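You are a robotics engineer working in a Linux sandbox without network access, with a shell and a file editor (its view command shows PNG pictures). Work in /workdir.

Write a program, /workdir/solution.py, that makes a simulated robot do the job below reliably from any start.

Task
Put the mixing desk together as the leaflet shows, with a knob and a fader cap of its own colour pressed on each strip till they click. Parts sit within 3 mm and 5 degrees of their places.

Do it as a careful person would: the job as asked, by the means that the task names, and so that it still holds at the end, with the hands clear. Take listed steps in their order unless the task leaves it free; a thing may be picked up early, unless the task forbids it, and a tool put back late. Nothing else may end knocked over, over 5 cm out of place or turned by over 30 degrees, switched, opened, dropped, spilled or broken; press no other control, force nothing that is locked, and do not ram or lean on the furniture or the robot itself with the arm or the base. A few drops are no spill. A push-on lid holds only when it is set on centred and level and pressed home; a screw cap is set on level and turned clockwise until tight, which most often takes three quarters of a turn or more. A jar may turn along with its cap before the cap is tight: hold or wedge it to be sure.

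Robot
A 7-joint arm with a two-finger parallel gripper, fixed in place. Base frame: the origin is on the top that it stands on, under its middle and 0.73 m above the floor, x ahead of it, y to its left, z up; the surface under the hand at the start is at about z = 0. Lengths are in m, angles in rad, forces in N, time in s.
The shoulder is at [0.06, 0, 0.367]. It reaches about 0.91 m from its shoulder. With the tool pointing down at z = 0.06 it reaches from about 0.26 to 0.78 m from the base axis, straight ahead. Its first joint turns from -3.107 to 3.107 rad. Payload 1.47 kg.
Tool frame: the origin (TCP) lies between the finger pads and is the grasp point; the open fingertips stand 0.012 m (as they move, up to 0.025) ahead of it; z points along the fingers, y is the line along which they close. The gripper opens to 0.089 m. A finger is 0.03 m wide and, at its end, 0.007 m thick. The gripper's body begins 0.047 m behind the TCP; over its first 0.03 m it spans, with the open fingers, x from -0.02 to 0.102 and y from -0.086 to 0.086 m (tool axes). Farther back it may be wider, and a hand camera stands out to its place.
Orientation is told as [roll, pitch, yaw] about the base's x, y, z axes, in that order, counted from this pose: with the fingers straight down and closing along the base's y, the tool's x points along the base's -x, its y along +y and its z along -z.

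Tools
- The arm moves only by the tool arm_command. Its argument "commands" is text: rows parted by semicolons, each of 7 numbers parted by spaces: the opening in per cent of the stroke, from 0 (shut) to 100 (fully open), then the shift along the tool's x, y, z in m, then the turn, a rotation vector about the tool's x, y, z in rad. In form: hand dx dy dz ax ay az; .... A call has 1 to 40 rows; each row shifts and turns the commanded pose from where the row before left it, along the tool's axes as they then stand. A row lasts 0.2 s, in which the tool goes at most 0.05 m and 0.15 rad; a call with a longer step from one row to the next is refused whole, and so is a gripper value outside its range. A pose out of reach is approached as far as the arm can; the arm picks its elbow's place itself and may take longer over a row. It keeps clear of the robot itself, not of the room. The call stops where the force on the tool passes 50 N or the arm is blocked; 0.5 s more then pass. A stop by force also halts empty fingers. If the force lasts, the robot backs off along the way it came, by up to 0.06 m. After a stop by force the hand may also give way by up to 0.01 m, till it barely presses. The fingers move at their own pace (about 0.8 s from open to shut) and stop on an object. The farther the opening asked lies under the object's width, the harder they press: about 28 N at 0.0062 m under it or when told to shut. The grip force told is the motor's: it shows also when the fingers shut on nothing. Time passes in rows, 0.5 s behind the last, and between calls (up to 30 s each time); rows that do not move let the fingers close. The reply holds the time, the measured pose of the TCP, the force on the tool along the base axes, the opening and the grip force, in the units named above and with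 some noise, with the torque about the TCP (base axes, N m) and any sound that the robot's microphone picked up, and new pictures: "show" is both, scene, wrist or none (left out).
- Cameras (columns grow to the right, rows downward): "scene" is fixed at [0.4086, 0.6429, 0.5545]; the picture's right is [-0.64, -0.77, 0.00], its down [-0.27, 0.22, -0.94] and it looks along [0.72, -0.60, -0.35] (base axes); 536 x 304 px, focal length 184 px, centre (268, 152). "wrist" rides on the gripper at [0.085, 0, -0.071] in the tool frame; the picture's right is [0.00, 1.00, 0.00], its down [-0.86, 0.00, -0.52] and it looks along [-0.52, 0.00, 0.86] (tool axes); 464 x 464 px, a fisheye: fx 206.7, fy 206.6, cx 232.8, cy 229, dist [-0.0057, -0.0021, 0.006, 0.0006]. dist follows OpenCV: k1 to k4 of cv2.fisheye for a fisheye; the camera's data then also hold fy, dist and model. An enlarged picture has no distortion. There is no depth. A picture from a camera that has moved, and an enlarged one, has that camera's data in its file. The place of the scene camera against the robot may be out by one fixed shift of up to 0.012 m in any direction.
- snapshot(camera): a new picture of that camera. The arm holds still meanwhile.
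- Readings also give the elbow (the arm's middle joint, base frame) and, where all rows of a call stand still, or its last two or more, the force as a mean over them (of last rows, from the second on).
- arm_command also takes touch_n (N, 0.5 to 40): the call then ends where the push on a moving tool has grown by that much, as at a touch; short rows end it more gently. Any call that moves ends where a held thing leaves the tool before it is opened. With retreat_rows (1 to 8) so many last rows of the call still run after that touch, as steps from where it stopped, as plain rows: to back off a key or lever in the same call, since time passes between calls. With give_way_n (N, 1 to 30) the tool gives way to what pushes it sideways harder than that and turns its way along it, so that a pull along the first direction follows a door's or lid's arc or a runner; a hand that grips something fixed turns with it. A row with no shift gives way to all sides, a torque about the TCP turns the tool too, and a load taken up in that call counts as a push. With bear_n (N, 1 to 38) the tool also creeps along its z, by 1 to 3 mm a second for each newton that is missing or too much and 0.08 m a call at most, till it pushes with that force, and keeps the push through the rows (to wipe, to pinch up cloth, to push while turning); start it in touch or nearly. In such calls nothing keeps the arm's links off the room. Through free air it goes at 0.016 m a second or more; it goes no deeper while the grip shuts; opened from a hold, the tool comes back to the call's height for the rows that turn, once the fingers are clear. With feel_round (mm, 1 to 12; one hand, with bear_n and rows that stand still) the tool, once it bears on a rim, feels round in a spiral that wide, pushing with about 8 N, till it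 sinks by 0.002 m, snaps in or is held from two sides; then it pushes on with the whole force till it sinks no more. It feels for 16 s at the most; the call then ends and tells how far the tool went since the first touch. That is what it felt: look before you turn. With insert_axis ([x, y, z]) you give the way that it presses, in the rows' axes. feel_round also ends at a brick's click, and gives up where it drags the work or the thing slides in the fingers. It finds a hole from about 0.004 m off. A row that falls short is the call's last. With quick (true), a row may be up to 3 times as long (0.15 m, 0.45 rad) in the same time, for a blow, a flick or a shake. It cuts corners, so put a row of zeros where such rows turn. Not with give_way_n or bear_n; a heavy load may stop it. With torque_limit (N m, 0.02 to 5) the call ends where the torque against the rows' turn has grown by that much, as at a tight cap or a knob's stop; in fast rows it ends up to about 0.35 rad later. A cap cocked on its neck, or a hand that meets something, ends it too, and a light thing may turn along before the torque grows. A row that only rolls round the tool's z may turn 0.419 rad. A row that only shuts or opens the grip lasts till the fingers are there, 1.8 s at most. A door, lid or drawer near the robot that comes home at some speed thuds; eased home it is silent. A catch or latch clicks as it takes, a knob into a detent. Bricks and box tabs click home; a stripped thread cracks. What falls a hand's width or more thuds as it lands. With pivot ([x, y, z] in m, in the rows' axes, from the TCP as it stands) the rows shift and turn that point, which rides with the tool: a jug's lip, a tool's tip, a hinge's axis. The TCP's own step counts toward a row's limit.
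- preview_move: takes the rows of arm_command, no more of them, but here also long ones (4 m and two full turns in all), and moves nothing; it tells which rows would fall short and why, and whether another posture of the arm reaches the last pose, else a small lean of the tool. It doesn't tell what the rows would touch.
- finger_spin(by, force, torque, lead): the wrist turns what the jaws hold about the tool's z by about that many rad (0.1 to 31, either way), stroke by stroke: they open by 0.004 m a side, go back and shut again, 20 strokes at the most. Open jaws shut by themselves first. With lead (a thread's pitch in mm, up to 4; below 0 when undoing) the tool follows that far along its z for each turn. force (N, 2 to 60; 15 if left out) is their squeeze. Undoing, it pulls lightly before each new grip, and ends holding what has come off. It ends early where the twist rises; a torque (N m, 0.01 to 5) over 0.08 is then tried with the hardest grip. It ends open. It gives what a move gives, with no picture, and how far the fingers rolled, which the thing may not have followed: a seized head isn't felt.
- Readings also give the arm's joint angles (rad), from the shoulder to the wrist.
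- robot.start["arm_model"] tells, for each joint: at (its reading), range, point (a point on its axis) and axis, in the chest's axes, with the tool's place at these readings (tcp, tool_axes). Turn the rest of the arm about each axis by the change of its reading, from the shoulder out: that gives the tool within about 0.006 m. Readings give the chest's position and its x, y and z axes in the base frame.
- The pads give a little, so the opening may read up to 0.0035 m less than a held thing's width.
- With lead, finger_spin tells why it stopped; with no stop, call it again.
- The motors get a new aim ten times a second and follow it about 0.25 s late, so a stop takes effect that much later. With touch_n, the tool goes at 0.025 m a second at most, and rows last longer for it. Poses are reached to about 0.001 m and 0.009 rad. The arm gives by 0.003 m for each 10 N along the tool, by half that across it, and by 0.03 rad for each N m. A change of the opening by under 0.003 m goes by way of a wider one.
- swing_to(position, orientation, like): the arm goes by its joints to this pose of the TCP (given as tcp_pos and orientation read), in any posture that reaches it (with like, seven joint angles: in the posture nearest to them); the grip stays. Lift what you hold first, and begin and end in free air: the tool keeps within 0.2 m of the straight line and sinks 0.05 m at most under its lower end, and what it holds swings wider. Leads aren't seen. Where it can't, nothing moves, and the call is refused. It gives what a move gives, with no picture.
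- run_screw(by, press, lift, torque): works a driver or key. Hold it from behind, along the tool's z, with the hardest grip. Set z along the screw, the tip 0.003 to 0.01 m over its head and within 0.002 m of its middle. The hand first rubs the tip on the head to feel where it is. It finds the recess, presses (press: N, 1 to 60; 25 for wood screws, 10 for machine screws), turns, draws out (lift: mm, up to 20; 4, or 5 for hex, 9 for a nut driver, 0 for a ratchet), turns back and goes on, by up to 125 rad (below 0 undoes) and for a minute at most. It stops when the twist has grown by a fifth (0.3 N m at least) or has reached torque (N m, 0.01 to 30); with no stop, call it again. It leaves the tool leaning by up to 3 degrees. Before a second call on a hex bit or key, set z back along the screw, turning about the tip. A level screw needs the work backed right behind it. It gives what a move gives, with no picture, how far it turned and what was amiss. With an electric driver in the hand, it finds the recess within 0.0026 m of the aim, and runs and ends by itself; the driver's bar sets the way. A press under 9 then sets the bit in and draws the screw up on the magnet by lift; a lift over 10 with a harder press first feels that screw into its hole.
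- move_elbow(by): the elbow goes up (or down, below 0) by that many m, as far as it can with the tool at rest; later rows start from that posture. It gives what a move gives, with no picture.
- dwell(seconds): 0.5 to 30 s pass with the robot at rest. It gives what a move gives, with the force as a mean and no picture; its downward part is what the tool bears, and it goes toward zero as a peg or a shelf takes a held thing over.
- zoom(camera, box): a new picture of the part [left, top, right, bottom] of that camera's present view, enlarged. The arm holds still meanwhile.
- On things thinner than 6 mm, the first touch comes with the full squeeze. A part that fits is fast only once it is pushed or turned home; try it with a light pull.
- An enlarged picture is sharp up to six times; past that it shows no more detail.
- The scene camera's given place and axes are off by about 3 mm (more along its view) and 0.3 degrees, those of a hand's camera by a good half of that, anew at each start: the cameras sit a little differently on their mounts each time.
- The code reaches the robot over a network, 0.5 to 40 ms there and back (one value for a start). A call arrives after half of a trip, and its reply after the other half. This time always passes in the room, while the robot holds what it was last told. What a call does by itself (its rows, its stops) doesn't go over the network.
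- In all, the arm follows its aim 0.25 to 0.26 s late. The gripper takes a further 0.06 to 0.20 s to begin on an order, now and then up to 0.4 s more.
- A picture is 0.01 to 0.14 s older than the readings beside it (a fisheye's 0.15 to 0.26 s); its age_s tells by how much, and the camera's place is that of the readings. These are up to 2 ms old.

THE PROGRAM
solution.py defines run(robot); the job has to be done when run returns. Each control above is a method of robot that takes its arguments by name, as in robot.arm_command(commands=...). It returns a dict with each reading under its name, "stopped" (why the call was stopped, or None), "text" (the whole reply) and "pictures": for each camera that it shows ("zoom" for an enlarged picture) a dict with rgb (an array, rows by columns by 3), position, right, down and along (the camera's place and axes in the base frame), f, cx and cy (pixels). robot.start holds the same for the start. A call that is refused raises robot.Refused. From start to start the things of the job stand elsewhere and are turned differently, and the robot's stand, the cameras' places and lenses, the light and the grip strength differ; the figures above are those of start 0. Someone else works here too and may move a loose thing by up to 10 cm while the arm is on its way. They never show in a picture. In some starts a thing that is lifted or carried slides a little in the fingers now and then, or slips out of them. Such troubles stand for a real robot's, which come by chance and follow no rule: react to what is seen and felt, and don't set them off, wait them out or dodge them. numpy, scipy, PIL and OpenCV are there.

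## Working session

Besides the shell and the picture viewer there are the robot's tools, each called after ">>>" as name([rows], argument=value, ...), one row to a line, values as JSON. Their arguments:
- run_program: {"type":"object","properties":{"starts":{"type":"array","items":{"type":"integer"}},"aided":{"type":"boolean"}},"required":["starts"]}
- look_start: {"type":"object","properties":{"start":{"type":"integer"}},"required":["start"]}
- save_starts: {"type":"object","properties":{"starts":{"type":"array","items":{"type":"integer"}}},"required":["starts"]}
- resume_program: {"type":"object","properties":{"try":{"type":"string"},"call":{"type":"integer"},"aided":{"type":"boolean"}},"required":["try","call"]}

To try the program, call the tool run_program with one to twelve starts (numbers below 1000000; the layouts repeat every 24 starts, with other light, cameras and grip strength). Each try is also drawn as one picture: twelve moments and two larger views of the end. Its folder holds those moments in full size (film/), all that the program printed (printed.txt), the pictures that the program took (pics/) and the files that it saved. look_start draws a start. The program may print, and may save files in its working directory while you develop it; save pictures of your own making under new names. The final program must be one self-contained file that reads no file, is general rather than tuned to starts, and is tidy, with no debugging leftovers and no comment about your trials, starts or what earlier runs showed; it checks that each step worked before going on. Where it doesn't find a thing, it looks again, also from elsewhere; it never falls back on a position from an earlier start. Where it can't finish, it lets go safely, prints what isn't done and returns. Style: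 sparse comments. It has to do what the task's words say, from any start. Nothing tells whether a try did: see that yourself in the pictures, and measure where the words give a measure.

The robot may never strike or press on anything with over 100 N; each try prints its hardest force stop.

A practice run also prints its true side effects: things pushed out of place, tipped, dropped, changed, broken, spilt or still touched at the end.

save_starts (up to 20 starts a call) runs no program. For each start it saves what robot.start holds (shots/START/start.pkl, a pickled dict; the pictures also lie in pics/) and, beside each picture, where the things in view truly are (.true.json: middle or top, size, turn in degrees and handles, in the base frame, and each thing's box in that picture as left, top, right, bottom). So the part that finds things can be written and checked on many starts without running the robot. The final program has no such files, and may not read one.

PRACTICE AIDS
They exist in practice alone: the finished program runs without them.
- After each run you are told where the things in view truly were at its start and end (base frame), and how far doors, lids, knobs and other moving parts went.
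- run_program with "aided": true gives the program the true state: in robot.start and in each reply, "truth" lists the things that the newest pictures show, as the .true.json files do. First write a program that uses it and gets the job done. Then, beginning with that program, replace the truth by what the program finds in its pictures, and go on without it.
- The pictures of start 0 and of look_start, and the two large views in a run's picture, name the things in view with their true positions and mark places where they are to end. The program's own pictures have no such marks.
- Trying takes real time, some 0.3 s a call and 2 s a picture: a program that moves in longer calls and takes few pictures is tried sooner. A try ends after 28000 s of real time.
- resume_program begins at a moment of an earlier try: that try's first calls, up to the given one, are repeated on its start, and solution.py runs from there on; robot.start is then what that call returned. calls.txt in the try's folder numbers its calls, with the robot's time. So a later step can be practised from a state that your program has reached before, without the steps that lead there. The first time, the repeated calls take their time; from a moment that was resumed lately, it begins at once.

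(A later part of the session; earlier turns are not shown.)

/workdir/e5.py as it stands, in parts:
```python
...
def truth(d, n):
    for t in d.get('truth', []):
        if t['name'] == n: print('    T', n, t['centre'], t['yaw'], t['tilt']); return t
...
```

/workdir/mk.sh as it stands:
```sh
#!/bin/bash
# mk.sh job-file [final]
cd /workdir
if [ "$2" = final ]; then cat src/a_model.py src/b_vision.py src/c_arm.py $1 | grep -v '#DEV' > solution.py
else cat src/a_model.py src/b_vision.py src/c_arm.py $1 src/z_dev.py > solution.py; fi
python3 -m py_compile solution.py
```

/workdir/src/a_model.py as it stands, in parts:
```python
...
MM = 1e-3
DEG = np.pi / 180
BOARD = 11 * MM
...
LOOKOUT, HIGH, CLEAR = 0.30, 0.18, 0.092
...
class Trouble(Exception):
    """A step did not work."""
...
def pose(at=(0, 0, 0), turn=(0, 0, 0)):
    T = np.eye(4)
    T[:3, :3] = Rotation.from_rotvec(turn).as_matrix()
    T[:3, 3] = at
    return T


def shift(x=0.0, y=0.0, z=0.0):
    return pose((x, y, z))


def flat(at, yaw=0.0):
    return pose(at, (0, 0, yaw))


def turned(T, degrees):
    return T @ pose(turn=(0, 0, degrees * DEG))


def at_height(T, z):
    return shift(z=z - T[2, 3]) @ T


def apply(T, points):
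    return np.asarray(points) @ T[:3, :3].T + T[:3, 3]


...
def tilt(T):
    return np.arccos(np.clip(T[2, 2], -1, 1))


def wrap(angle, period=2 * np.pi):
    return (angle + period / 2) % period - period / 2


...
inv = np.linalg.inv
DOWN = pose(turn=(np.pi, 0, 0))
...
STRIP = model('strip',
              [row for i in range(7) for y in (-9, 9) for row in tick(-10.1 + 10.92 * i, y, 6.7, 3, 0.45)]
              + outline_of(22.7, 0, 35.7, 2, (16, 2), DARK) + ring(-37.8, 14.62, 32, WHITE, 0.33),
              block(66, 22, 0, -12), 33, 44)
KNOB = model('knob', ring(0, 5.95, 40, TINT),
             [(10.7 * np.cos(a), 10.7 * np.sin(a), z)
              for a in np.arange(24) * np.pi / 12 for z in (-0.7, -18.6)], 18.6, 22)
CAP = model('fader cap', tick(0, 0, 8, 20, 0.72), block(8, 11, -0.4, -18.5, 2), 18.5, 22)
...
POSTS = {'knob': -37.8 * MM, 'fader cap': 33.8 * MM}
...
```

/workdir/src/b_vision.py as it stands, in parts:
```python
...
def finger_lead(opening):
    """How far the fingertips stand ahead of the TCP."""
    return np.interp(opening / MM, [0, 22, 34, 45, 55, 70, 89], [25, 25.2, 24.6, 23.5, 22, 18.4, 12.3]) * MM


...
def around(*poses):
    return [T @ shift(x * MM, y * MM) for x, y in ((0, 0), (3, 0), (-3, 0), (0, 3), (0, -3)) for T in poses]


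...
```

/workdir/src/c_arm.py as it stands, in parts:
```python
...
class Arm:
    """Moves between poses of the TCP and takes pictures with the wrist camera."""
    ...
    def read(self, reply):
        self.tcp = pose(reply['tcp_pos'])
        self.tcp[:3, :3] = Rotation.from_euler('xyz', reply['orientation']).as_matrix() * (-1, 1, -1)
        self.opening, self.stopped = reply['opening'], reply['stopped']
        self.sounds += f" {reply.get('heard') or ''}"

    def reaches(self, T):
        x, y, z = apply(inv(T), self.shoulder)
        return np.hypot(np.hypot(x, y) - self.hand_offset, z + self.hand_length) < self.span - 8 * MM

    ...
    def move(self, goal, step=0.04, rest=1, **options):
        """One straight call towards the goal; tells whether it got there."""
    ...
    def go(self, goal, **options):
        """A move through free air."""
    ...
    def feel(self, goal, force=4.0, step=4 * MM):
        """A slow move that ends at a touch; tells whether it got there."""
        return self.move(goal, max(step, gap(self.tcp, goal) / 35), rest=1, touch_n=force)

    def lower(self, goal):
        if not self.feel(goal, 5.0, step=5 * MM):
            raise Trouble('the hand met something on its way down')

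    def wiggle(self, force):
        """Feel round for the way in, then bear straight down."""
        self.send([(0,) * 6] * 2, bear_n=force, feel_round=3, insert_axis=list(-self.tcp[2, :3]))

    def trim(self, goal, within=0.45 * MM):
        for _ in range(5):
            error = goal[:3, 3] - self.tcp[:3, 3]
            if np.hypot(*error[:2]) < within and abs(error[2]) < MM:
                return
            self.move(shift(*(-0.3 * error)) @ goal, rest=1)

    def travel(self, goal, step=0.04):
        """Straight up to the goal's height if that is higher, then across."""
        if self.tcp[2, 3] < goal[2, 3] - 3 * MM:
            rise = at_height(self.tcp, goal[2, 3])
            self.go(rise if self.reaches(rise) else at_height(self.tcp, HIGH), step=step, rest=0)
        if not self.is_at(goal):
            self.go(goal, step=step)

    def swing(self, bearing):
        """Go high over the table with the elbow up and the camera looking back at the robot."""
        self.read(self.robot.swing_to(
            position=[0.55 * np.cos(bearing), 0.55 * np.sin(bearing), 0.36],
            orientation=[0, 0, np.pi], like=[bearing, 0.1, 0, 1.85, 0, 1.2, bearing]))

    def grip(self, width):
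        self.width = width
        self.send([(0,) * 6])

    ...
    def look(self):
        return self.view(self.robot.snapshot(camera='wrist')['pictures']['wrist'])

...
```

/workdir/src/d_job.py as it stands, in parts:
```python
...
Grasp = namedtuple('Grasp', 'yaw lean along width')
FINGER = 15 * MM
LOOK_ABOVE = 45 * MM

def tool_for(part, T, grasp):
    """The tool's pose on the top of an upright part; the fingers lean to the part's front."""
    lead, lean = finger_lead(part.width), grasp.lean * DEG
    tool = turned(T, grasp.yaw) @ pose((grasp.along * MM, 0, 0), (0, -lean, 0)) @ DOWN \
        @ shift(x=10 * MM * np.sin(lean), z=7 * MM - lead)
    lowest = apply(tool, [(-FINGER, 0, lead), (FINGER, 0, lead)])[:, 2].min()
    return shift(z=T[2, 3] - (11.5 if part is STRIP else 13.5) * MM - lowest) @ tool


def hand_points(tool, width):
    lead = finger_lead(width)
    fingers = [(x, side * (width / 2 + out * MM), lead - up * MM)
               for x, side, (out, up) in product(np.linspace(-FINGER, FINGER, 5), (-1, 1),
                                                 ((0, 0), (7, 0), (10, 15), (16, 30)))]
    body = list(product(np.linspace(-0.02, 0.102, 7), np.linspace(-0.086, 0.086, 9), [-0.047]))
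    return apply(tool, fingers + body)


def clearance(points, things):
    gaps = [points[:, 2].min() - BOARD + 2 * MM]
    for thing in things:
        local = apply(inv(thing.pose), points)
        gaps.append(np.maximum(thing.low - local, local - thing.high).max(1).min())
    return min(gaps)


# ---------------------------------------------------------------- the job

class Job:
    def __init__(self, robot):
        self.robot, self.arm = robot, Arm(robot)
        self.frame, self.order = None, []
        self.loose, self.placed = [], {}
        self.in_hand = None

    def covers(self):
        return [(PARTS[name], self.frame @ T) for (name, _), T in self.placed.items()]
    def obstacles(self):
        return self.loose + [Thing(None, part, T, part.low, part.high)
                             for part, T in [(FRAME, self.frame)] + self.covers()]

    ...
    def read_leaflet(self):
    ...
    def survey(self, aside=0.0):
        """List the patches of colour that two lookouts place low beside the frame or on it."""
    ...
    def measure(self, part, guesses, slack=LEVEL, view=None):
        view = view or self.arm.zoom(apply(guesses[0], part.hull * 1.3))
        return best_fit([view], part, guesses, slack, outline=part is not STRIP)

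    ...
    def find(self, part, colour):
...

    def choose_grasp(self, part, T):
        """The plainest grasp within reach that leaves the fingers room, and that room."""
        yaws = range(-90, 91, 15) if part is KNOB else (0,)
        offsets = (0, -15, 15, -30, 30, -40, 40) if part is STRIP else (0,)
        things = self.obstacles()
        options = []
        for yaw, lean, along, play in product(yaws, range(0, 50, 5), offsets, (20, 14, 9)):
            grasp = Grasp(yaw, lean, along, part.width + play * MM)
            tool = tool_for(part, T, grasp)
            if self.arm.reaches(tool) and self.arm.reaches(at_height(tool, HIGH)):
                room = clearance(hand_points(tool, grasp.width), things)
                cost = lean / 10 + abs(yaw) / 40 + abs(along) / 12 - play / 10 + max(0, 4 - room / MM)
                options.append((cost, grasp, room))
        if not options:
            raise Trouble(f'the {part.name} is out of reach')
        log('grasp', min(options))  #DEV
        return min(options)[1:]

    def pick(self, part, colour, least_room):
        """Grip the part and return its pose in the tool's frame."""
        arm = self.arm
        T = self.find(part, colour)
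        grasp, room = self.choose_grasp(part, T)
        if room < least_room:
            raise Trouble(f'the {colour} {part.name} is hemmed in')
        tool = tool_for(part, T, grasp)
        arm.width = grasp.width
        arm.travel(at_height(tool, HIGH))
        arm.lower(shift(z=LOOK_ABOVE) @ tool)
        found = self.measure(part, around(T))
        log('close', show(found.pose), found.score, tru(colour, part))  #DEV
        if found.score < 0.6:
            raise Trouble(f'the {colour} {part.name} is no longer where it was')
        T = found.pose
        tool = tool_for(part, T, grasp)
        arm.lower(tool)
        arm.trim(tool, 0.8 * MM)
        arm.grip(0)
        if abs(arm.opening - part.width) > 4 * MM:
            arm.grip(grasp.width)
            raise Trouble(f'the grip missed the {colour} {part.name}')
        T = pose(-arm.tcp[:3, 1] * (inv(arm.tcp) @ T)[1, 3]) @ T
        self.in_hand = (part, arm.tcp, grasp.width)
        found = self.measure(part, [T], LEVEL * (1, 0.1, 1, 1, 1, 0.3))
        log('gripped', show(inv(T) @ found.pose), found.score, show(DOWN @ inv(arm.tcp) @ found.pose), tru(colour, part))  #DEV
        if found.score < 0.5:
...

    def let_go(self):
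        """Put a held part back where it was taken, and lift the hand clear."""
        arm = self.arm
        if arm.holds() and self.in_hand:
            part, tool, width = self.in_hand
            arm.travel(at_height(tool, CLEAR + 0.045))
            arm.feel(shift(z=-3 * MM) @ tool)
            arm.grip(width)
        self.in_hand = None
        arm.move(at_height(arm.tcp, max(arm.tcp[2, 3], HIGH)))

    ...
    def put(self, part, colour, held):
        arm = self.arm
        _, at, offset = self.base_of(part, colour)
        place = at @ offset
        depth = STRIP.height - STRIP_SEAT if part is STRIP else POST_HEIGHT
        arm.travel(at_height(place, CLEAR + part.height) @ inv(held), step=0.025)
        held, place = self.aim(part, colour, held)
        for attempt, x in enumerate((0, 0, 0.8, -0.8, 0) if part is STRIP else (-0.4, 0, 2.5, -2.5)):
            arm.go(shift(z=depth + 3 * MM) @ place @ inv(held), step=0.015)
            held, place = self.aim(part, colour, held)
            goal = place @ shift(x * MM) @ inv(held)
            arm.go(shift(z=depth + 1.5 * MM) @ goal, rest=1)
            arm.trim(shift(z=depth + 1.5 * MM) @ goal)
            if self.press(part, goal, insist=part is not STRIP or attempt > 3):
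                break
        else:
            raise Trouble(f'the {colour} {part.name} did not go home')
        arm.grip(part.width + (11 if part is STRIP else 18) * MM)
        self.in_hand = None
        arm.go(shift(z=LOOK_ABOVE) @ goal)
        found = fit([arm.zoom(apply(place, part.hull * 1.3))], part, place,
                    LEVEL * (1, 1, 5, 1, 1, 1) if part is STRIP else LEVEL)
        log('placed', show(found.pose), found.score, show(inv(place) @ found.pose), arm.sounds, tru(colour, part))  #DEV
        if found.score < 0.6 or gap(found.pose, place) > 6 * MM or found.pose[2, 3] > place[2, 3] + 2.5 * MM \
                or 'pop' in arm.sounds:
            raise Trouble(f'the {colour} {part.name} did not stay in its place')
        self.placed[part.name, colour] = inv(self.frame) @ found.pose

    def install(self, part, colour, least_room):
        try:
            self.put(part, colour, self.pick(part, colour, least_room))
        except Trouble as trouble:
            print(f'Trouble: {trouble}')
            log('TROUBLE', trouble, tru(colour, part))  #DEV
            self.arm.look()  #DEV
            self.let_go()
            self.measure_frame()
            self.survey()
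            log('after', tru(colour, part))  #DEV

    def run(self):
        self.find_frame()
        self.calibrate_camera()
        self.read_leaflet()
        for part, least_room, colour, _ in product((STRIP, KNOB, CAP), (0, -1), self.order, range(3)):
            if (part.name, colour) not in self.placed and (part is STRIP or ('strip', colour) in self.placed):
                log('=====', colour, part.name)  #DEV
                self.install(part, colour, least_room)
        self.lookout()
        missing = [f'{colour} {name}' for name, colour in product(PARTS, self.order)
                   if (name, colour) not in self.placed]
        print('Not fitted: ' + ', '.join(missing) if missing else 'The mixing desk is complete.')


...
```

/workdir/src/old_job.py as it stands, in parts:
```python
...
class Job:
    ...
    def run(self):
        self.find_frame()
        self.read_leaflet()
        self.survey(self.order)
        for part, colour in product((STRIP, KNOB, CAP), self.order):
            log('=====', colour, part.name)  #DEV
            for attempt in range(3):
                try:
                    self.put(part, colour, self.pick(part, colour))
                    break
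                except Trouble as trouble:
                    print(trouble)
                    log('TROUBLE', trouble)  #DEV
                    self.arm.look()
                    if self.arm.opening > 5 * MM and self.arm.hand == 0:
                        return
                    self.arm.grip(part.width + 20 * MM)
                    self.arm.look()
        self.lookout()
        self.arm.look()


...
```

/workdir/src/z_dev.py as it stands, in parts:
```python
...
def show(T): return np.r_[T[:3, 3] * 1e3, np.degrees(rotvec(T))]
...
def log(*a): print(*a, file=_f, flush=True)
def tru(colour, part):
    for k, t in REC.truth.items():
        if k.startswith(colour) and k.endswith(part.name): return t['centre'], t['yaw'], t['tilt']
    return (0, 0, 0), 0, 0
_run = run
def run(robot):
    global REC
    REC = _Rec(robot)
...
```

View /workdir/v/a.png

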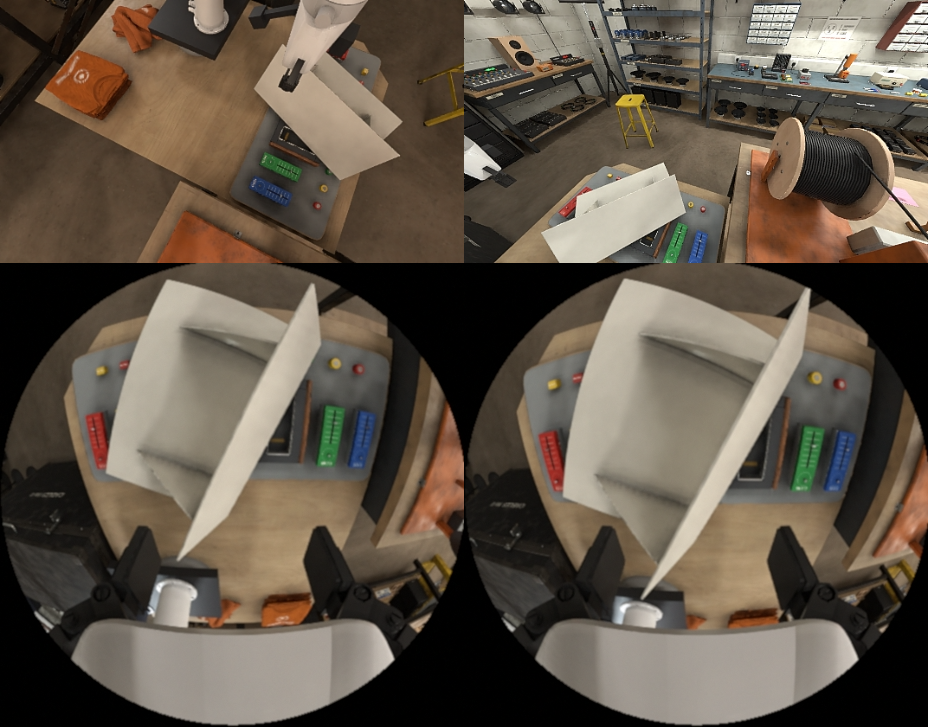

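```bash
cd /workdir; python3 - <<'EOF'
p='/workdir/src/c_arm.py'; s=open(p).read()
a=s.index("    def lower(self"); b=s.index("    def wiggle(self")
s=s[:a]+'''    def lower(self, goal, spare=0.0):
        """A careful descent; tells whether it came this near to the goal's height."""
        for _ in range(2):
            if self.feel(goal, 5.0, step=5 * MM) or self.stopped:
                break
        return self.tcp[2, 3] < goal[2, 3] + (spare if self.stopped else 5 * MM)

'''+s[b:]
open(p,'w').write(s)
p='/workdir/src/d_job.py'; s=open(p).read()
a=s.index("def hand_points("); b=s.index("# ---------------------------------------------------------------- the job")
s=s[:a]+'''def hand_points(tool, width):
    lead = finger_lead(width)
    fingers = [(x, side * (width / 2 + out * MM), lead - up * MM)
               for x, side, (out, up) in product(np.linspace(-FINGER, FINGER, 5), (-1, 1),
                                                 ((0, 0), (7, 0), (11, 7), (15, 14), (19, 21), (23, 28)))]
    body = product(np.linspace(-0.02, 0.102, 7), np.linspace(-1, 1, 9) * (width / 2 + 0.042), [-0.047])
    return apply(tool, fingers + list(body))


def clearance(points, things):
    gaps = [0.03]
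    for thing in things:
        local = apply(inv(thing.pose), points)
        gaps.append(np.maximum(thing.low - local, local - thing.high).max(1).min())
    return min(gaps)


'''+s[b:]
s=s.replace('''def tool_for(part, T, grasp):''','''def tool_for(part, T, grasp, depth=None):''')
s=s.replace('''    return shift(z=T[2, 3] - (11.5 if part is STRIP else 13.5) * MM - lowest) @ tool''',
'''    if depth is None:
        depth = (11.5 if part is STRIP else 13.5) * MM
    return shift(z=T[2, 3] - depth - lowest) @ tool''')
s=s.replace('''    def pick(self, part, colour, least_room):''','''    def drag(self, part, T, inward):
        """Press on a part that cannot be gripped and draw it to where there is more room."""
        arm, things = self.arm, self.obstacles()
        body = list(product(np.linspace(part.low[0], part.high[0], 12), np.linspace(part.low[1], part.high[1], 4),
                            [-part.height + 8 * MM]))

        def room(way):
            return clearance(apply(pose(way) @ T, body), things)

        def out(points):
            return np.linalg.norm((points - self.frame[:3, 3])[..., :2], axis=-1).max()

        ways = [size * np.array([np.cos(a), np.sin(a), 0])
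                for size, a in product((0.02, 0.04), np.arange(12) * 30 * DEG)]
        ways = [way for way in ways if min(room(way / 3), room(way * 2 / 3), room(way)) > min(room(0 * way), 3 * MM) - MM]
        way = max(ways, key=lambda way: room(way) - inward * out(T[:3, 3] + way), default=np.zeros(3))
        tools = [tool_for(part, T, Grasp(yaw, lean, 0, 0), 0) for lean, yaw in product((0, 15, 30, 45), range(-90, 91, 30))]
        tools = [tool for tool in tools if arm.reaches(tool) and arm.reaches(pose(way) @ tool)]
        if not tools:
            return
        tool = min(tools, key=lambda tool: out(hand_points(tool, 0)) + 0.2 * tilt(tool @ DOWN)
                   - 5 * min(clearance(hand_points(tool, 0), things), 5 * MM))
        arm.width = 0
        arm.travel(at_height(tool, HIGH))
        arm.lower(shift(z=12 * MM) @ tool)
        arm.feel(shift(z=-4 * MM) @ tool, 3, step=2 * MM)
        log('drag', way, show(tool), show(arm.tcp), arm.stopped)  #DEV
        if arm.stopped and arm.tcp[2, 3] < tool[2, 3] + 4 * MM:
            arm.move(shift(z=-2 * MM) @ arm.tcp)
            arm.move(shift(z=-2 * MM) @ pose(way) @ at_height(tool, arm.tcp[2, 3]), step=4 * MM, touch_n=12)

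    def pick(self, part, colour, patient):''')
a=s.index("        if room < least_room:"); b=s.index("        found = self.measure(part, around(T))")
s=s[:a]+'''        if room < -2 * MM:
            if not patient:
                self.drag(part, T, inward=0.1)
            raise Trouble(f'the {colour} {part.name} is hemmed in')
        tool = tool_for(part, T, grasp)
        arm.width = grasp.width
        arm.travel(at_height(tool, HIGH))
        arm.lower(shift(z=LOOK_ABOVE) @ tool)
'''+s[b:]
s=s.replace('''        arm.lower(tool)
        arm.trim(tool, 0.8 * MM)
''','''        if not arm.lower(tool, spare=4 * MM):
            met_high = room > 4 * MM
            self.drag(part, T, inward=1.0 if met_high else 0.1)
            raise Trouble(f'the hand met something on its way to the {colour} {part.name}')
        if not arm.stopped:
            arm.trim(tool, 0.8 * MM)
''').replace("            met_high = room > 4 * MM\n","").replace("1.0 if met_high else 0.1","1.0 if room > 4 * MM else 0.1")
s=s.replace("def install(self, part, colour, least_room):","def install(self, part, colour, patient):").replace("self.pick(part, colour, least_room)","self.pick(part, colour, patient)")
s=s.replace("for part, least_room, colour, _ in product((STRIP, KNOB, CAP), (0, -1), self.order, range(3)):","for part, patient, colour, _ in product((STRIP, KNOB, CAP), (False, False), self.order, range(3)):").replace("self.install(part, colour, least_room)","self.install(part, colour, patient)")
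s=s.replace("        self.read_leaflet()\n","        self.read_leaflet()\n        STAGE(self)  #DEV\n")
open(p,'w').write(s)
p='/workdir/src/z_dev.py'; s=open(p).read()
s=s.replace("_run = run\n","_run = run\nif 'STAGE' not in globals(): STAGE = lambda job: None\n")
open(p,'w').write(s)
EOF
cat > src/stage1.py <<'EOF'

def carry(job, part, colour, x, y, yaw=0, drop=0.0, pre=None):
    """stage: put a part at frame-relative x, y"""
    arm = job.arm
    held = job.pick(part, colour, False)
    T = at_height(job.frame @ flat((x, y, 0), yaw * DEG), BOARD + part.height + drop)
    if pre is not None: T = T @ pre
    arm.travel(at_height(T, max(CLEAR + part.height, T[2, 3])) @ inv(held))
    if drop: arm.go(T @ inv(held))
    else: arm.feel(shift(z=-2 * MM) @ T @ inv(held))
    arm.grip(part.width + (30 if drop else 6) * MM); job.in_hand = None
    arm.go(at_height(arm.tcp, max(HIGH, arm.tcp[2, 3])))

def shove(job, part, colour, way):
    arm = job.arm
    T = job.find(part, colour)
    tool = tool_for(part, T, Grasp(90, 0, 0, 0), 0)
    arm.width = 0; arm.travel(at_height(tool, HIGH)); arm.lower(shift(z=12 * MM) @ tool); arm.feel(shift(z=-4 * MM) @ tool, 3, step=2 * MM)
    arm.move(shift(z=-2 * MM) @ arm.tcp)
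    arm.move(shift(z=-2 * MM) @ pose(way) @ at_height(tool, arm.tcp[2, 3]), step=4 * MM, touch_n=12)
    arm.go(at_height(arm.tcp, HIGH)); arm.look()
    print('shoved', colour, part.name, show(T)[:2], way, tru(colour, part))
EOF
cat > src/x2.py <<'EOF'

def STAGE(job):
    shove(job, STRIP, 'blue', (0.02, -0.035, 0))
    shove(job, KNOB, 'blue', (0.0, 0.035, 0))
    shove(job, CAP, 'green', (0.0, -0.035, 0))
    shove(job, CAP, 'yellow', (-0.03, 0.0, 0))
    job.survey()
    for _ in range(3):
        if ('strip', 'blue') not in job.placed: job.install(STRIP, 'blue', False)
    raise SystemExit('staged')
EOF
cat src/d_job.py src/stage1.py src/x2.py > src/tmp.py; ./mk.sh src/tmp.py
```

```text
(no output)
```

>>> run_program(starts=[1], aided=true)

```text
start 1: the program ran to its end; ended at 141 s after 87 calls; force stops 0; side effects: none; picture: runs/019_start1/film.png
truly, at the start (base frame, m): blue channel strip middle [0.505, -0.46, 0.032], turned 90.0 degrees; green channel strip middle [0.505, -0.375, 0.032], turned 90.0 degrees; yellow channel strip middle [0.505, 0.045, 0.032], turned 90.0 degrees; red channel strip middle [0.505, 0.13, 0.032], turned 90.0 degrees; yellow gain knob middle [0.662, -0.375, 0.02], turned 90.0 degrees; red gain knob middle [0.662, -0.435, 0.02], turned 90.0 degrees; blue gain knob middle [0.662, -0.255, 0.02], turned 90.0 degrees; green gain knob middle [0.662, -0.315, 0.02], turned 90.0 degrees; yellow fader cap middle [0.662, 0.105, 0.02], turned 90.0 degrees; red fader cap middle [0.662, 0.045, 0.02], turned 90.0 degrees; blue fader cap middle [0.662, -0.015, 0.02], turned 90.0 degrees; green fader cap middle [0.662, -0.075, 0.02], turned 90.0 degrees; small mixing desk frame middle [0.53, -0.165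, 0.028], turned 90.0 degrees; mixer kit board middle [0.55, -0.165, 0.006], turned 90.0 degrees
truly, at the end (base frame, m): blue channel strip middle [0.53, -0.132, 0.044], turned 90.0 degrees; green channel strip middle [0.505, -0.375, 0.032], turned 90.0 degrees; yellow channel strip middle [0.505, 0.045, 0.032], turned 90.0 degrees; red channel strip middle [0.505, 0.13, 0.032], turned 90.0 degrees; yellow gain knob middle [0.662, -0.375, 0.02], turned 90.0 degrees; blue gain knob middle [0.666, -0.245, 0.022], turned -176.0 degrees; green gain knob middle [0.662, -0.315, 0.02], turned 90.0 degrees; yellow fader cap middle [0.662, 0.105, 0.02], turned 90.0 degrees; red fader cap middle [0.662, 0.045, 0.02], turned 90.0 degrees; blue fader cap middle [0.662, -0.015, 0.02], turned 90.0 degrees; green fader cap middle [0.67, -0.163, 0.02], turned 95.0 degrees; small mixing desk frame middle [0.53, -0.165, 0.028], turned 90.0 degrees; mixer kit board middle [0.55, -0.165, 0.006], turned 90.0 degrees; repair board middle [0.503, -0.147, -0.159], turned 90.0 degrees; mixing desk leaflet middle [0.242, -0.263, 0.133], turned 90.0 degrees
truly, parts that move: cable reeler crank turns from 0 (shut) to 360 (open) degrees: 0 at the start, 0 to 0 on the way, 0 at the end
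shoved blue strip [ 506.66 -459.89] (0.02, -0.035, 0) ([0.505, -0.46, 0.032], 90.0, 0)
shoved blue knob [ 663.03 -255.04] (0.0, 0.035, 0) ([0.666, -0.245, 0.022], -176.0, 90)
shoved green fader cap [662.78 -75.01] (0.0, -0.035, 0) ([0.67, -0.163, 0.02], 95.0, 0)
shoved yellow fader cap [662.59 105.64] (-0.03, 0.0, 0) ([0.662, 0.105, 0.02], 90.0, 0)
staged
```

```bash
cd /workdir; grep -E "touch_n': (3|12)" -A1 runs/019_start1/log.txt | grep arm_command | cut -c1-165 | sed 's/  */ /g' | head -16
```

```text
 #26 arm_command [ 505.7 -459.5 68.3] [ 0. 0. -89.9] F [0.2, 0.1, -0.5] T [-0.02, 0.01, -0.02] op 0.0 {'touch_n': 3} stopped in row 7: the force on the tool
 #27 arm_command [ 506.3 -460. 68.3] [ 0. 0. -89.9] F [-1.3, 0.7, 3.0] T [0.05, 0.03, 0.01] op 0.0 
 #28 arm_command [ 509. -464.4 68.2] [ 0. 0. -89.9] F [0.1, 0.0, 2.9] T [0.02, 0.01, -0.03] op 0.0 {'touch_n': 12} stopped in row 3: the force on the tool 
 #29 arm_command [ 509.1 -463.9 178.4] [ -0.06 0.06 -89.9 ] F [-0.5, -0.5, 0.5] T [-0.02, 0.02, 0.0] op 0.0 
 #37 arm_command [ 662.7 -256.2 53.3] [ -0.29 0. -90.01] F [0.5, -0.2, 0.4] T [0.0, 0.0, 0.01] op 0.0001 {'touch_n': 3} stopped in row 10: the force on the t
 #38 arm_command [ 662.8 -256.3 53.3] [ -0.29 0. -90.01] F [-2.7, 0.7, 3.9] T [0.05, 0.07, 0.01] op 0.0001 
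 #39 arm_command [ 661.6 -219.2 49.8] [ -0.11 0. -89.9 ] F [-0.6, -0.1, 0.4] T [-0.01, 0.0, 0.0] op 0.0001 {'touch_n': 12} 
 #40 arm_command [ 662.5 -219.2 181.3] [ 0. -0.11 -90.01] F [-0.5, -0.6, 0.5] T [0.0, 0.0, 0.0] op 0.0001 
 #46 arm_command [663.1 -73.9 50.6] [ 0.29 -0.11 -89.38] F [0.6, -0.3, -0.3] T [0.0, 0.0, 0.03] op 0.0003 {'touch_n': 3} 
 #47 arm_command [663. -74. 48.5] [ 0.29 -0.11 -89.38] F [-1.0, 0.5, -0.4] T [0.01, 0.02, 0.02] op 0.0003 
 #48 arm_command [ 662.2 -109.8 47.4] [ 0.11 0.29 -89.67] F [0.4, 0.1, -0.6] T [-0.03, 0.02, 0.01] op 0.0003 {'touch_n': 12} 
 #49 arm_command [ 662.5 -111.4 180.4] [ 0.11 0.29 -89.67] F [0.8, -0.7, -0.7] T [0.03, 0.02, -0.02] op 0.0003 
 #55 arm_command [662.6 105.3 53.2] [ -0.11 0.17 -89.78] F [-0.6, 0.1, 1.0] T [0.03, 0.01, -0.01] op 0.0 {'touch_n': 3} stopped in row 9: the force on the tool 
 #56 arm_command [662.8 105.3 53.2] [ -0.11 0.11 -89.78] F [-2.0, 0.4, 4.2] T [-0.01, 0.05, -0.02] op 0.0 
 #57 arm_command [632.1 104.6 49.3] [ -0.11 0.11 -89.32] F [0.8, -0.6, 0.0] T [-0.01, 0.01, 0.01] op 0.0 {'touch_n': 12} 
 #58 arm_command [632.2 107.1 178.6] [ -0.11 0.11 -89.32] F [-1.0, -0.3, -1.0] T [0.03, 0.0, -0.01] op 0.0 
```

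```bash
cd /workdir; python3 - <<'EOF'
p='/workdir/src/d_job.py'; s=open(p).read()
a=s.index("    def choose_grasp(self"); b=s.index("    def let_go(self")
s=s[:a]+'''    def outreach(self, points):
        return np.linalg.norm((points - self.frame[:3, 3])[..., :2], axis=-1).max()

    def best_grasp(self, part, T, grasps, wary, depth=None):
        """The plainest grasp within reach that leaves the hand room, and that room.

        A wary hand also keeps close to the middle of the kit."""
        things, options = self.obstacles(), []
        for cost, grasp in grasps:
            tool = tool_for(part, T, grasp, depth)
            if self.arm.reaches(tool) and self.arm.reaches(at_height(tool, HIGH)):
                points = hand_points(tool, grasp.width)
                room = min(clearance(points, things), points[:, 2].min() - BOARD + 2 * MM)
                cost += abs(grasp.lean) / 10 + max(0, 4 - room / MM) + wary * self.outreach(points) / (5 * MM)
                options.append((cost, grasp, room))
        if not options:
            raise Trouble(f'the {part.name} is out of reach')
        log('grasp', min(options))  #DEV
        return min(options)[1:]

    def free_strip(self, T, wary):
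        """Take a strip by its fader post and draw it to where there is more room."""
        arm, things = self.arm, self.obstacles()
        body = list(product(np.linspace(-0.066, 0.066, 12), (-0.022, 0, 0.022), [-0.022]))

        def room(way):
            return clearance(apply(pose(way) @ T, body), things)

        ways = [size * np.array([np.cos(a), np.sin(a), 0])
                for size, a in product((0, 0.02, 0.04), np.arange(12) * 30 * DEG)]
        least = min(room(ways[0]), 3 * MM) - MM
        way = max((way for way in ways if all(room(way * k / 3) > least for k in (1, 2, 3))),
                  key=lambda way: room(way) - (0.1 + wary) * self.outreach(T[:3, 3] + way))
        pinches = [(abs(yaw) / 90, Grasp(yaw, lean, 0, 24 * MM)) for yaw, lean in product((0, -90, 90), (0, -15, 15, 30))]
        post = T @ shift(POSTS[CAP.name])
        grasp, _ = self.best_grasp(STRIP, post, pinches, wary, -1.5 * MM)
        tool = tool_for(STRIP, post, grasp, -1.5 * MM)
        arm.width = grasp.width
        arm.travel(at_height(tool, HIGH))
        log('free', way, show(tool))  #DEV
        if arm.lower(shift(z=15 * MM) @ tool) and arm.lower(tool, spare=2 * MM):
            arm.grip(0)
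            arm.move(shift(z=1.5 * MM) @ pose(way) @ arm.tcp, step=5 * MM, touch_n=10)
            arm.grip(grasp.width)

    def pick(self, part, colour):
        """Grip the part and return its pose in the tool's frame."""
        arm, wary = self.arm, (part.name, colour) in self.blocked
        T = self.find(part, colour)
        grasp, room = self.best_grasp(part, T, grasps_of(part), wary and part is not STRIP)
        tool = tool_for(part, T, grasp)
        if part is STRIP and room < -2 * MM:
            self.free_strip(T, wary)
            raise Trouble(f'the {colour} strip was hemmed in')
        arm.width = grasp.width
        arm.travel(at_height(tool, HIGH))
        arm.lower(shift(z=LOOK_ABOVE) @ tool)
        found = self.measure(part, around(T))
        log('close', show(found.pose), found.score, tru(colour, part))  #DEV
        if found.score < 0.6:
            raise Trouble(f'the {colour} {part.name} is no longer where it was')
        T = found.pose
        tool = tool_for(part, T, grasp)
        if not arm.lower(tool, spare=4 * MM):
            wary = room > 4 * MM and arm.tcp[2, 3] > tool[2, 3] + 15 * MM
            if wary:
                self.blocked.add((part.name, colour))
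            if part is STRIP:
                self.free_strip(T, wary)
            raise Trouble(f'the hand met something on its way to the {colour} {part.name}')
        if not arm.stopped:
            arm.trim(tool, 0.8 * MM)
        arm.grip(0)
        if not breadth(part, 90 * round(grasp.yaw / 90)) - 4 * MM < arm.opening < breadth(part, grasp.yaw) + 4 * MM:
            arm.grip(grasp.width)
            raise Trouble(f'the grip missed the {colour} {part.name}')
        self.in_hand = (arm.tcp, grasp.width)
        guesses = [T, turned(T, wrap(grasp.yaw, 90))] if part is CAP else [T]
        found = self.measure(part, [arm.tcp @ centred(inv(arm.tcp) @ guess) for guess in guesses])
        log('gripped', show(inv(T) @ found.pose), found.score, show(DOWN @ inv(arm.tcp) @ found.pose), tru(colour, part))  #DEV
        if found.score < 0.45:
            raise Trouble(f'the {colour} {part.name} sits badly in the fingers')
        return centred(inv(arm.tcp) @ found.pose)

'''+s[b:]
s=s.replace('''def hand_points(''','''def breadth(part, yaw):
    """The part's width between fingers that are turned by this yaw."""
    return np.ptp(part.hull[:, :2] @ (-np.sin(yaw * DEG), np.cos(yaw * DEG)))


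def grasps_of(part):
    """The ways to grip an upright part, each with what counts against it."""
    yaws = (0,) if part is STRIP else range(-90, 91, 15)
    offsets = (0, -15, 15, -30, 30, -40, 40) if part is STRIP else (0,)
    return [(abs(yaw) / 40 + (part is CAP) * abs(wrap(yaw, 90)) / 6 + abs(along) / 12 - play / 10,
             Grasp(yaw, lean, along, breadth(part, yaw) + play * MM))
            for yaw, lean, along, play in product(yaws, range(-20, 50, 5), offsets, (20, 14, 9))]


def centred(held):
    return shift(y=-held[1, 3]) @ held


def hand_points(''')
s=s.replace("part, tool, width = self.in_hand","tool, width = self.in_hand")
s=s.replace("        self.in_hand = None\n\n    def covers","        self.in_hand, self.blocked = None, set()\n\n    def covers")
s=s.replace("arm.grip(part.width + (11 if part is STRIP else 18) * MM)","arm.grip(arm.opening + (11 if part is STRIP else 18) * MM)")
s=s.replace("def install(self, part, colour, patient):","def install(self, part, colour):").replace("self.pick(part, colour, patient)","self.pick(part, colour)")
s=s.replace("for part, patient, colour, _ in product((STRIP, KNOB, CAP), (False, False), self.order, range(3)):","for part, _, colour, _ in product((STRIP, KNOB, CAP), range(2), self.order, range(3)):").replace("self.install(part, colour, patient)","self.install(part, colour)")
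open(p,'w').write(s)
p='/workdir/src/stage1.py'; s=open(p).read()
s=s.replace("job.pick(part, colour, False)","job.pick(part, colour)").replace("arm.grip(part.width + (30 if drop else 6) * MM)","arm.grip(arm.opening + (30 if drop else 5) * MM)")
a=s.index("def shove")
s=s[:a]+'''def shove(job, colour, way):
    arm = job.arm
    T = job.find(STRIP, colour)
    tool = tool_for(STRIP, T @ shift(POSTS[CAP.name]), Grasp(90, 0, 0, 0), -1.5 * MM)
    arm.width = 0.024; arm.travel(at_height(tool, HIGH)); arm.lower(shift(z=15 * MM) @ tool); arm.lower(tool); arm.grip(0)
    arm.move(shift(z=1.5 * MM) @ pose(way) @ arm.tcp, step=5 * MM, touch_n=10); arm.grip(0.024)
    arm.go(at_height(arm.tcp, HIGH)); arm.look()
    print('shoved', colour, show(T)[:2], way, tru(colour, STRIP))
'''
open(p,'w').write(s)
EOF
cat > src/x2.py <<'EOF'

def STAGE(job):
    shove(job, 'blue', (0.03, -0.04, 0))
    shove(job, 'yellow', (0.0, -0.026, 0))
    carry(job, CAP, 'green', 0.113, 0.03, 30)
    carry(job, CAP, 'red', 0.06, 0.29, 0) if 0 else None
    job.survey()
EOF
cat src/d_job.py src/stage1.py src/x2.py > src/tmp.py; ./mk.sh src/tmp.py
```

```text
(no output)
```

>>> run_program(starts=[5], aided=true)

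```text
start 5: the program ran to its end; ended at 503 s after 368 calls; force stops 0; side effects: none; picture: runs/020_start5/film.png
truly, at the start (base frame, m): blue channel strip middle [0.505, -0.46, 0.032], turned 90.0 degrees; green channel strip middle [0.505, -0.375, 0.032], turned 90.0 degrees; yellow channel strip middle [0.505, 0.045, 0.032], turned 90.0 degrees; red channel strip middle [0.505, 0.13, 0.032], turned 90.0 degrees; yellow gain knob middle [0.662, -0.375, 0.02], turned 90.0 degrees; red gain knob middle [0.662, -0.435, 0.02], turned 90.0 degrees; blue gain knob middle [0.662, -0.255, 0.02], turned 90.0 degrees; green gain knob middle [0.662, -0.315, 0.02], turned 90.0 degrees; yellow fader cap middle [0.662, 0.105, 0.02], turned 90.0 degrees; red fader cap middle [0.662, 0.045, 0.02], turned 90.0 degrees; blue fader cap middle [0.662, -0.015, 0.02], turned 90.0 degrees; green fader cap middle [0.662, -0.075, 0.02], turned 90.0 degrees; small mixing desk frame middle [0.53, -0.165, 0.028], turned 90.0 degrees; mixing desk leaflet middle [0.243, -0.252, 0.133], turned 91.0 degrees; mixer kit board middle [0.55, -0.165, 0.006], turned 90.0 degrees
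truly, at the end (base frame, m): blue channel strip middle [0.531, -0.133, 0.044], turned 90.0 degrees; green channel strip middle [0.53, -0.066, 0.044], turned 90.0 degrees; yellow channel strip middle [0.531, -0.264, 0.044], turned 90.0 degrees; red channel strip middle [0.529, -0.199, 0.044], turned 90.0 degrees; yellow gain knob middle [0.493, -0.264, 0.065], turned 108.0 degrees; red gain knob middle [0.491, -0.199, 0.065], turned 89.0 degrees; blue gain knob middle [0.493, -0.133, 0.065], turned 90.0 degrees; green gain knob middle [0.492, -0.066, 0.065], turned 90.0 degrees; yellow fader cap middle [0.565, -0.264, 0.065], turned 91.0 degrees; red fader cap middle [0.563, -0.199, 0.065], turned 90.0 degrees; blue fader cap middle [0.565, -0.133, 0.065], turned 90.0 degrees; green fader cap middle [0.564, -0.066, 0.065], turned 90.0 degrees; small mixing desk frame middle [0.53, -0.165, 0.028], turned 90.0 degrees; mixer kit board middle [0.55, -0.165, 0.006], turned 90.0 degrees; mixing desk leaflet middle [0.243, -0.252, 0.133], turned 91.0 degrees
truly, parts that move: cable reeler crank turns from 0 (shut) to 360 (open) degrees: 0 at the start, 0 to 0 on the way, 0 at the end; cable reeler supply drum turns from 0 (shut) to 360 (open) degrees: 0 at the start, 0 to 0 on the way, 0 at the end
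shoved blue [ 505.01 -460.79] (0.03, -0.04, 0) ([0.535, -0.5, 0.032], 90.0, 0)
shoved yellow [504.74  44.66] (0.0, -0.026, 0) ([0.505, 0.019, 0.032], 90.0, 0)
Trouble: the yellow strip was hemmed in
Trouble: the hand met something on its way to the blue strip
The mixing desk is complete.
```

```bash
cd /workdir; grep -E "^(=====|TROUBLE|free|grasp|after)" runs/020_start5/log.txt | sed 's/np.float64//g; s/  */ /g' | cut -c1-130 | awk '/=====/{h=$0; next} /yaw=0, lean=0, along=0/ && !/-[0-9.]*e|\(-0/ {next} {print h, $0}' | head -20; awk '/===== green fader/{f=1} f' runs/020_start5/log.txt | grep -E "^(gripped|felt|placed)|op 0.02" | cut -c1-140 | sed 's/  */ /g' | grep -v "^ #" | head
```

```text
===== yellow strip grasp ((7.2737168755434), Grasp(yaw=0, lean=0, along=0, width=(0.053)), (-0.0041737168755434))
===== yellow strip free [0.02 0.03 0. ] [538.2 18.82 69.12 180. -0.09 -0.02]
===== yellow strip TROUBLE the yellow strip was hemmed in ([0.526, 0.054, 0.032], 90.0, 0)
===== yellow strip after ([0.526, 0.054, 0.032], 90.0, 0)
===== blue strip grasp ((74.29916917920391), Grasp(yaw=90, lean=-15, along=0, width=0.024), 0.03)
===== blue strip free [0. 0.04 0. ] [ 569.21 -498.75 72.33 119.67 118.97 -15.82]
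===== blue strip TROUBLE the hand met something on its way to the blue strip ([0.535, -0.46, 0.032], 90.0, 0)
===== blue strip after ([0.535, -0.46, 0.032], 90.0, 0)
===== red knob grasp ((-1.0), Grasp(yaw=0, lean=10, along=0, width=(0.0414)), (0.008477490186954506))
===== green fader cap grasp ((3.5043591904772766), Grasp(yaw=-15, lean=-10, along=0, width=(0.033356196719589754)), (0.0034706408095227237))
gripped [ -2.12 -0.57 -0.1 0.03 0.06 -14.26] 0.9682539682539683 [ -0.73 -1.09 -14.62 0.38 -9.86 0.9 ] ([0.645, -0.135, 0.02], 1
felt [0.42 1.1 7.53] stopped in row 4: the force on the tool changed by as much as was asked; the commanded pos
felt [-1.68 1.1 -1.37] snap stopped in row 2: it sank and bears again, or is held from two sides; the commanded pose i
placed [563.55 -66.57 75.04 -0. -0.01 0.01] 1.0 [-0.41 0. 0. -0. 0. -0.11] snap ([0.564, -0.066, 0.065], 90.0, 0)
```

```bash
cd /workdir; cat > src/x3.py <<'EOF'

def run(robot):
    arm = Arm(robot)
    arm.go(at_height(arm.tcp, 0.36)); arm.swing(-0.3); arm.look()
    t = REC.truth['mixing desk leaflet']; print(t)
    a = np.radians(t['yaw']); L = -np.array([np.cos(a), np.sin(a), 0]); f = np.cross((0, 0, 1), L)
    hinge = np.array(t['centre']) - 0.162 * f - (0, 0, 0.026)
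    up = np.cos(63 * DEG) * f + (0, 0, np.sin(63 * DEG))
    tool = np.eye(4); tool[:3, 0] = L; tool[:3, 2] = -up; tool[:3, 1] = np.cross(-up, L); tool[:3, 3] = hinge + (0.193 - 0.012) * up
    arm.width = 0.05
    arm.go(tool @ shift(z=-0.09)); arm.look()
    arm.feel(tool, 4); print(arm.stopped); arm.look()
    r = robot.dwell(seconds=1); print(r['ft_force'], r['ft_torque'])
    arm.grip(0); print('opening', arm.opening)
    arm.move(shift(z=0.08) @ tool, step=0.015); arm.look()
    r = robot.dwell(seconds=1); print(r['ft_force'], r['ft_torque'], REC.truth['mixing desk leaflet'])
    arm.move(shift(y=0.09, z=0.08) @ tool, step=0.015)
    arm.feel(shift(y=0.09, z=-0.02) @ tool, 2); arm.grip(0.05)
    arm.go(arm.tcp @ shift(z=-0.09)); arm.look(); robot.snapshot(camera='scene')
EOF
./mk.sh src/x3.py
```

```text
(no output)
```

>>> run_program(starts=[7], aided=true)

```text
start 7: the program ran to its end; ended at 28 s after 18 calls; force stops 0; side effects: none; picture: runs/021_start7/film.png
truly, at the start (base frame, m): blue channel strip middle [0.505, -0.46, 0.032], turned 90.0 degrees; green channel strip middle [0.505, -0.375, 0.032], turned 90.0 degrees; red channel strip middle [0.505, 0.13, 0.032], turned 90.0 degrees; yellow gain knob middle [0.662, -0.375, 0.02], turned 90.0 degrees; red gain knob middle [0.662, -0.435, 0.02], turned 90.0 degrees; green gain knob middle [0.662, -0.315, 0.02], turned 90.0 degrees; yellow fader cap middle [0.662, 0.105, 0.02], turned 90.0 degrees; mixing desk leaflet middle [0.567, -0.099, 0.069], turned 156.0 degrees; small mixing desk frame middle [0.53, -0.165, 0.028], turned 90.0 degrees; mixer kit board middle [0.55, -0.165, 0.006], turned 90.0 degrees
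truly, at the end (base frame, m): blue channel strip middle [0.505, -0.46, 0.032], turned 90.0 degrees; green channel strip middle [0.505, -0.375, 0.032], turned 90.0 degrees; yellow gain knob middle [0.662, -0.375, 0.02], turned 90.0 degrees; red gain knob middle [0.662, -0.435, 0.02], turned 90.0 degrees; blue gain knob middle [0.662, -0.255, 0.02], turned 90.0 degrees; green gain knob middle [0.662, -0.315, 0.02], turned 90.0 degrees; mixing desk leaflet middle [0.564, -0.009, 0.07], turned 156.0 degrees; small mixing desk frame middle [0.53, -0.165, 0.028], turned 90.0 degrees; mixer kit board middle [0.55, -0.165, 0.006], turned 90.0 degrees
{'name': 'mixing desk leaflet', 'centre': [0.567, -0.099, 0.069], 'size': [0.42, 0.193, 0.265], 'yaw': 156.0, 'tilt': 117, 'foot_top_z': [-0.078, 0.215]}
None
[1.0, 0.0, 0.4] [-0.02, 0.01, 0.0]
opening 0.0026
[-0.2, -0.4, -2.1] [-0.07, 0.05, -0.01] {'name': 'mixing desk leaflet', 'centre': [0.566, -0.101, 0.149], 'size': [0.42, 0.193, 0.265], 'yaw': 156.0, 'tilt': 118, 'foot_top_z': [0.001, 0.298]}
```

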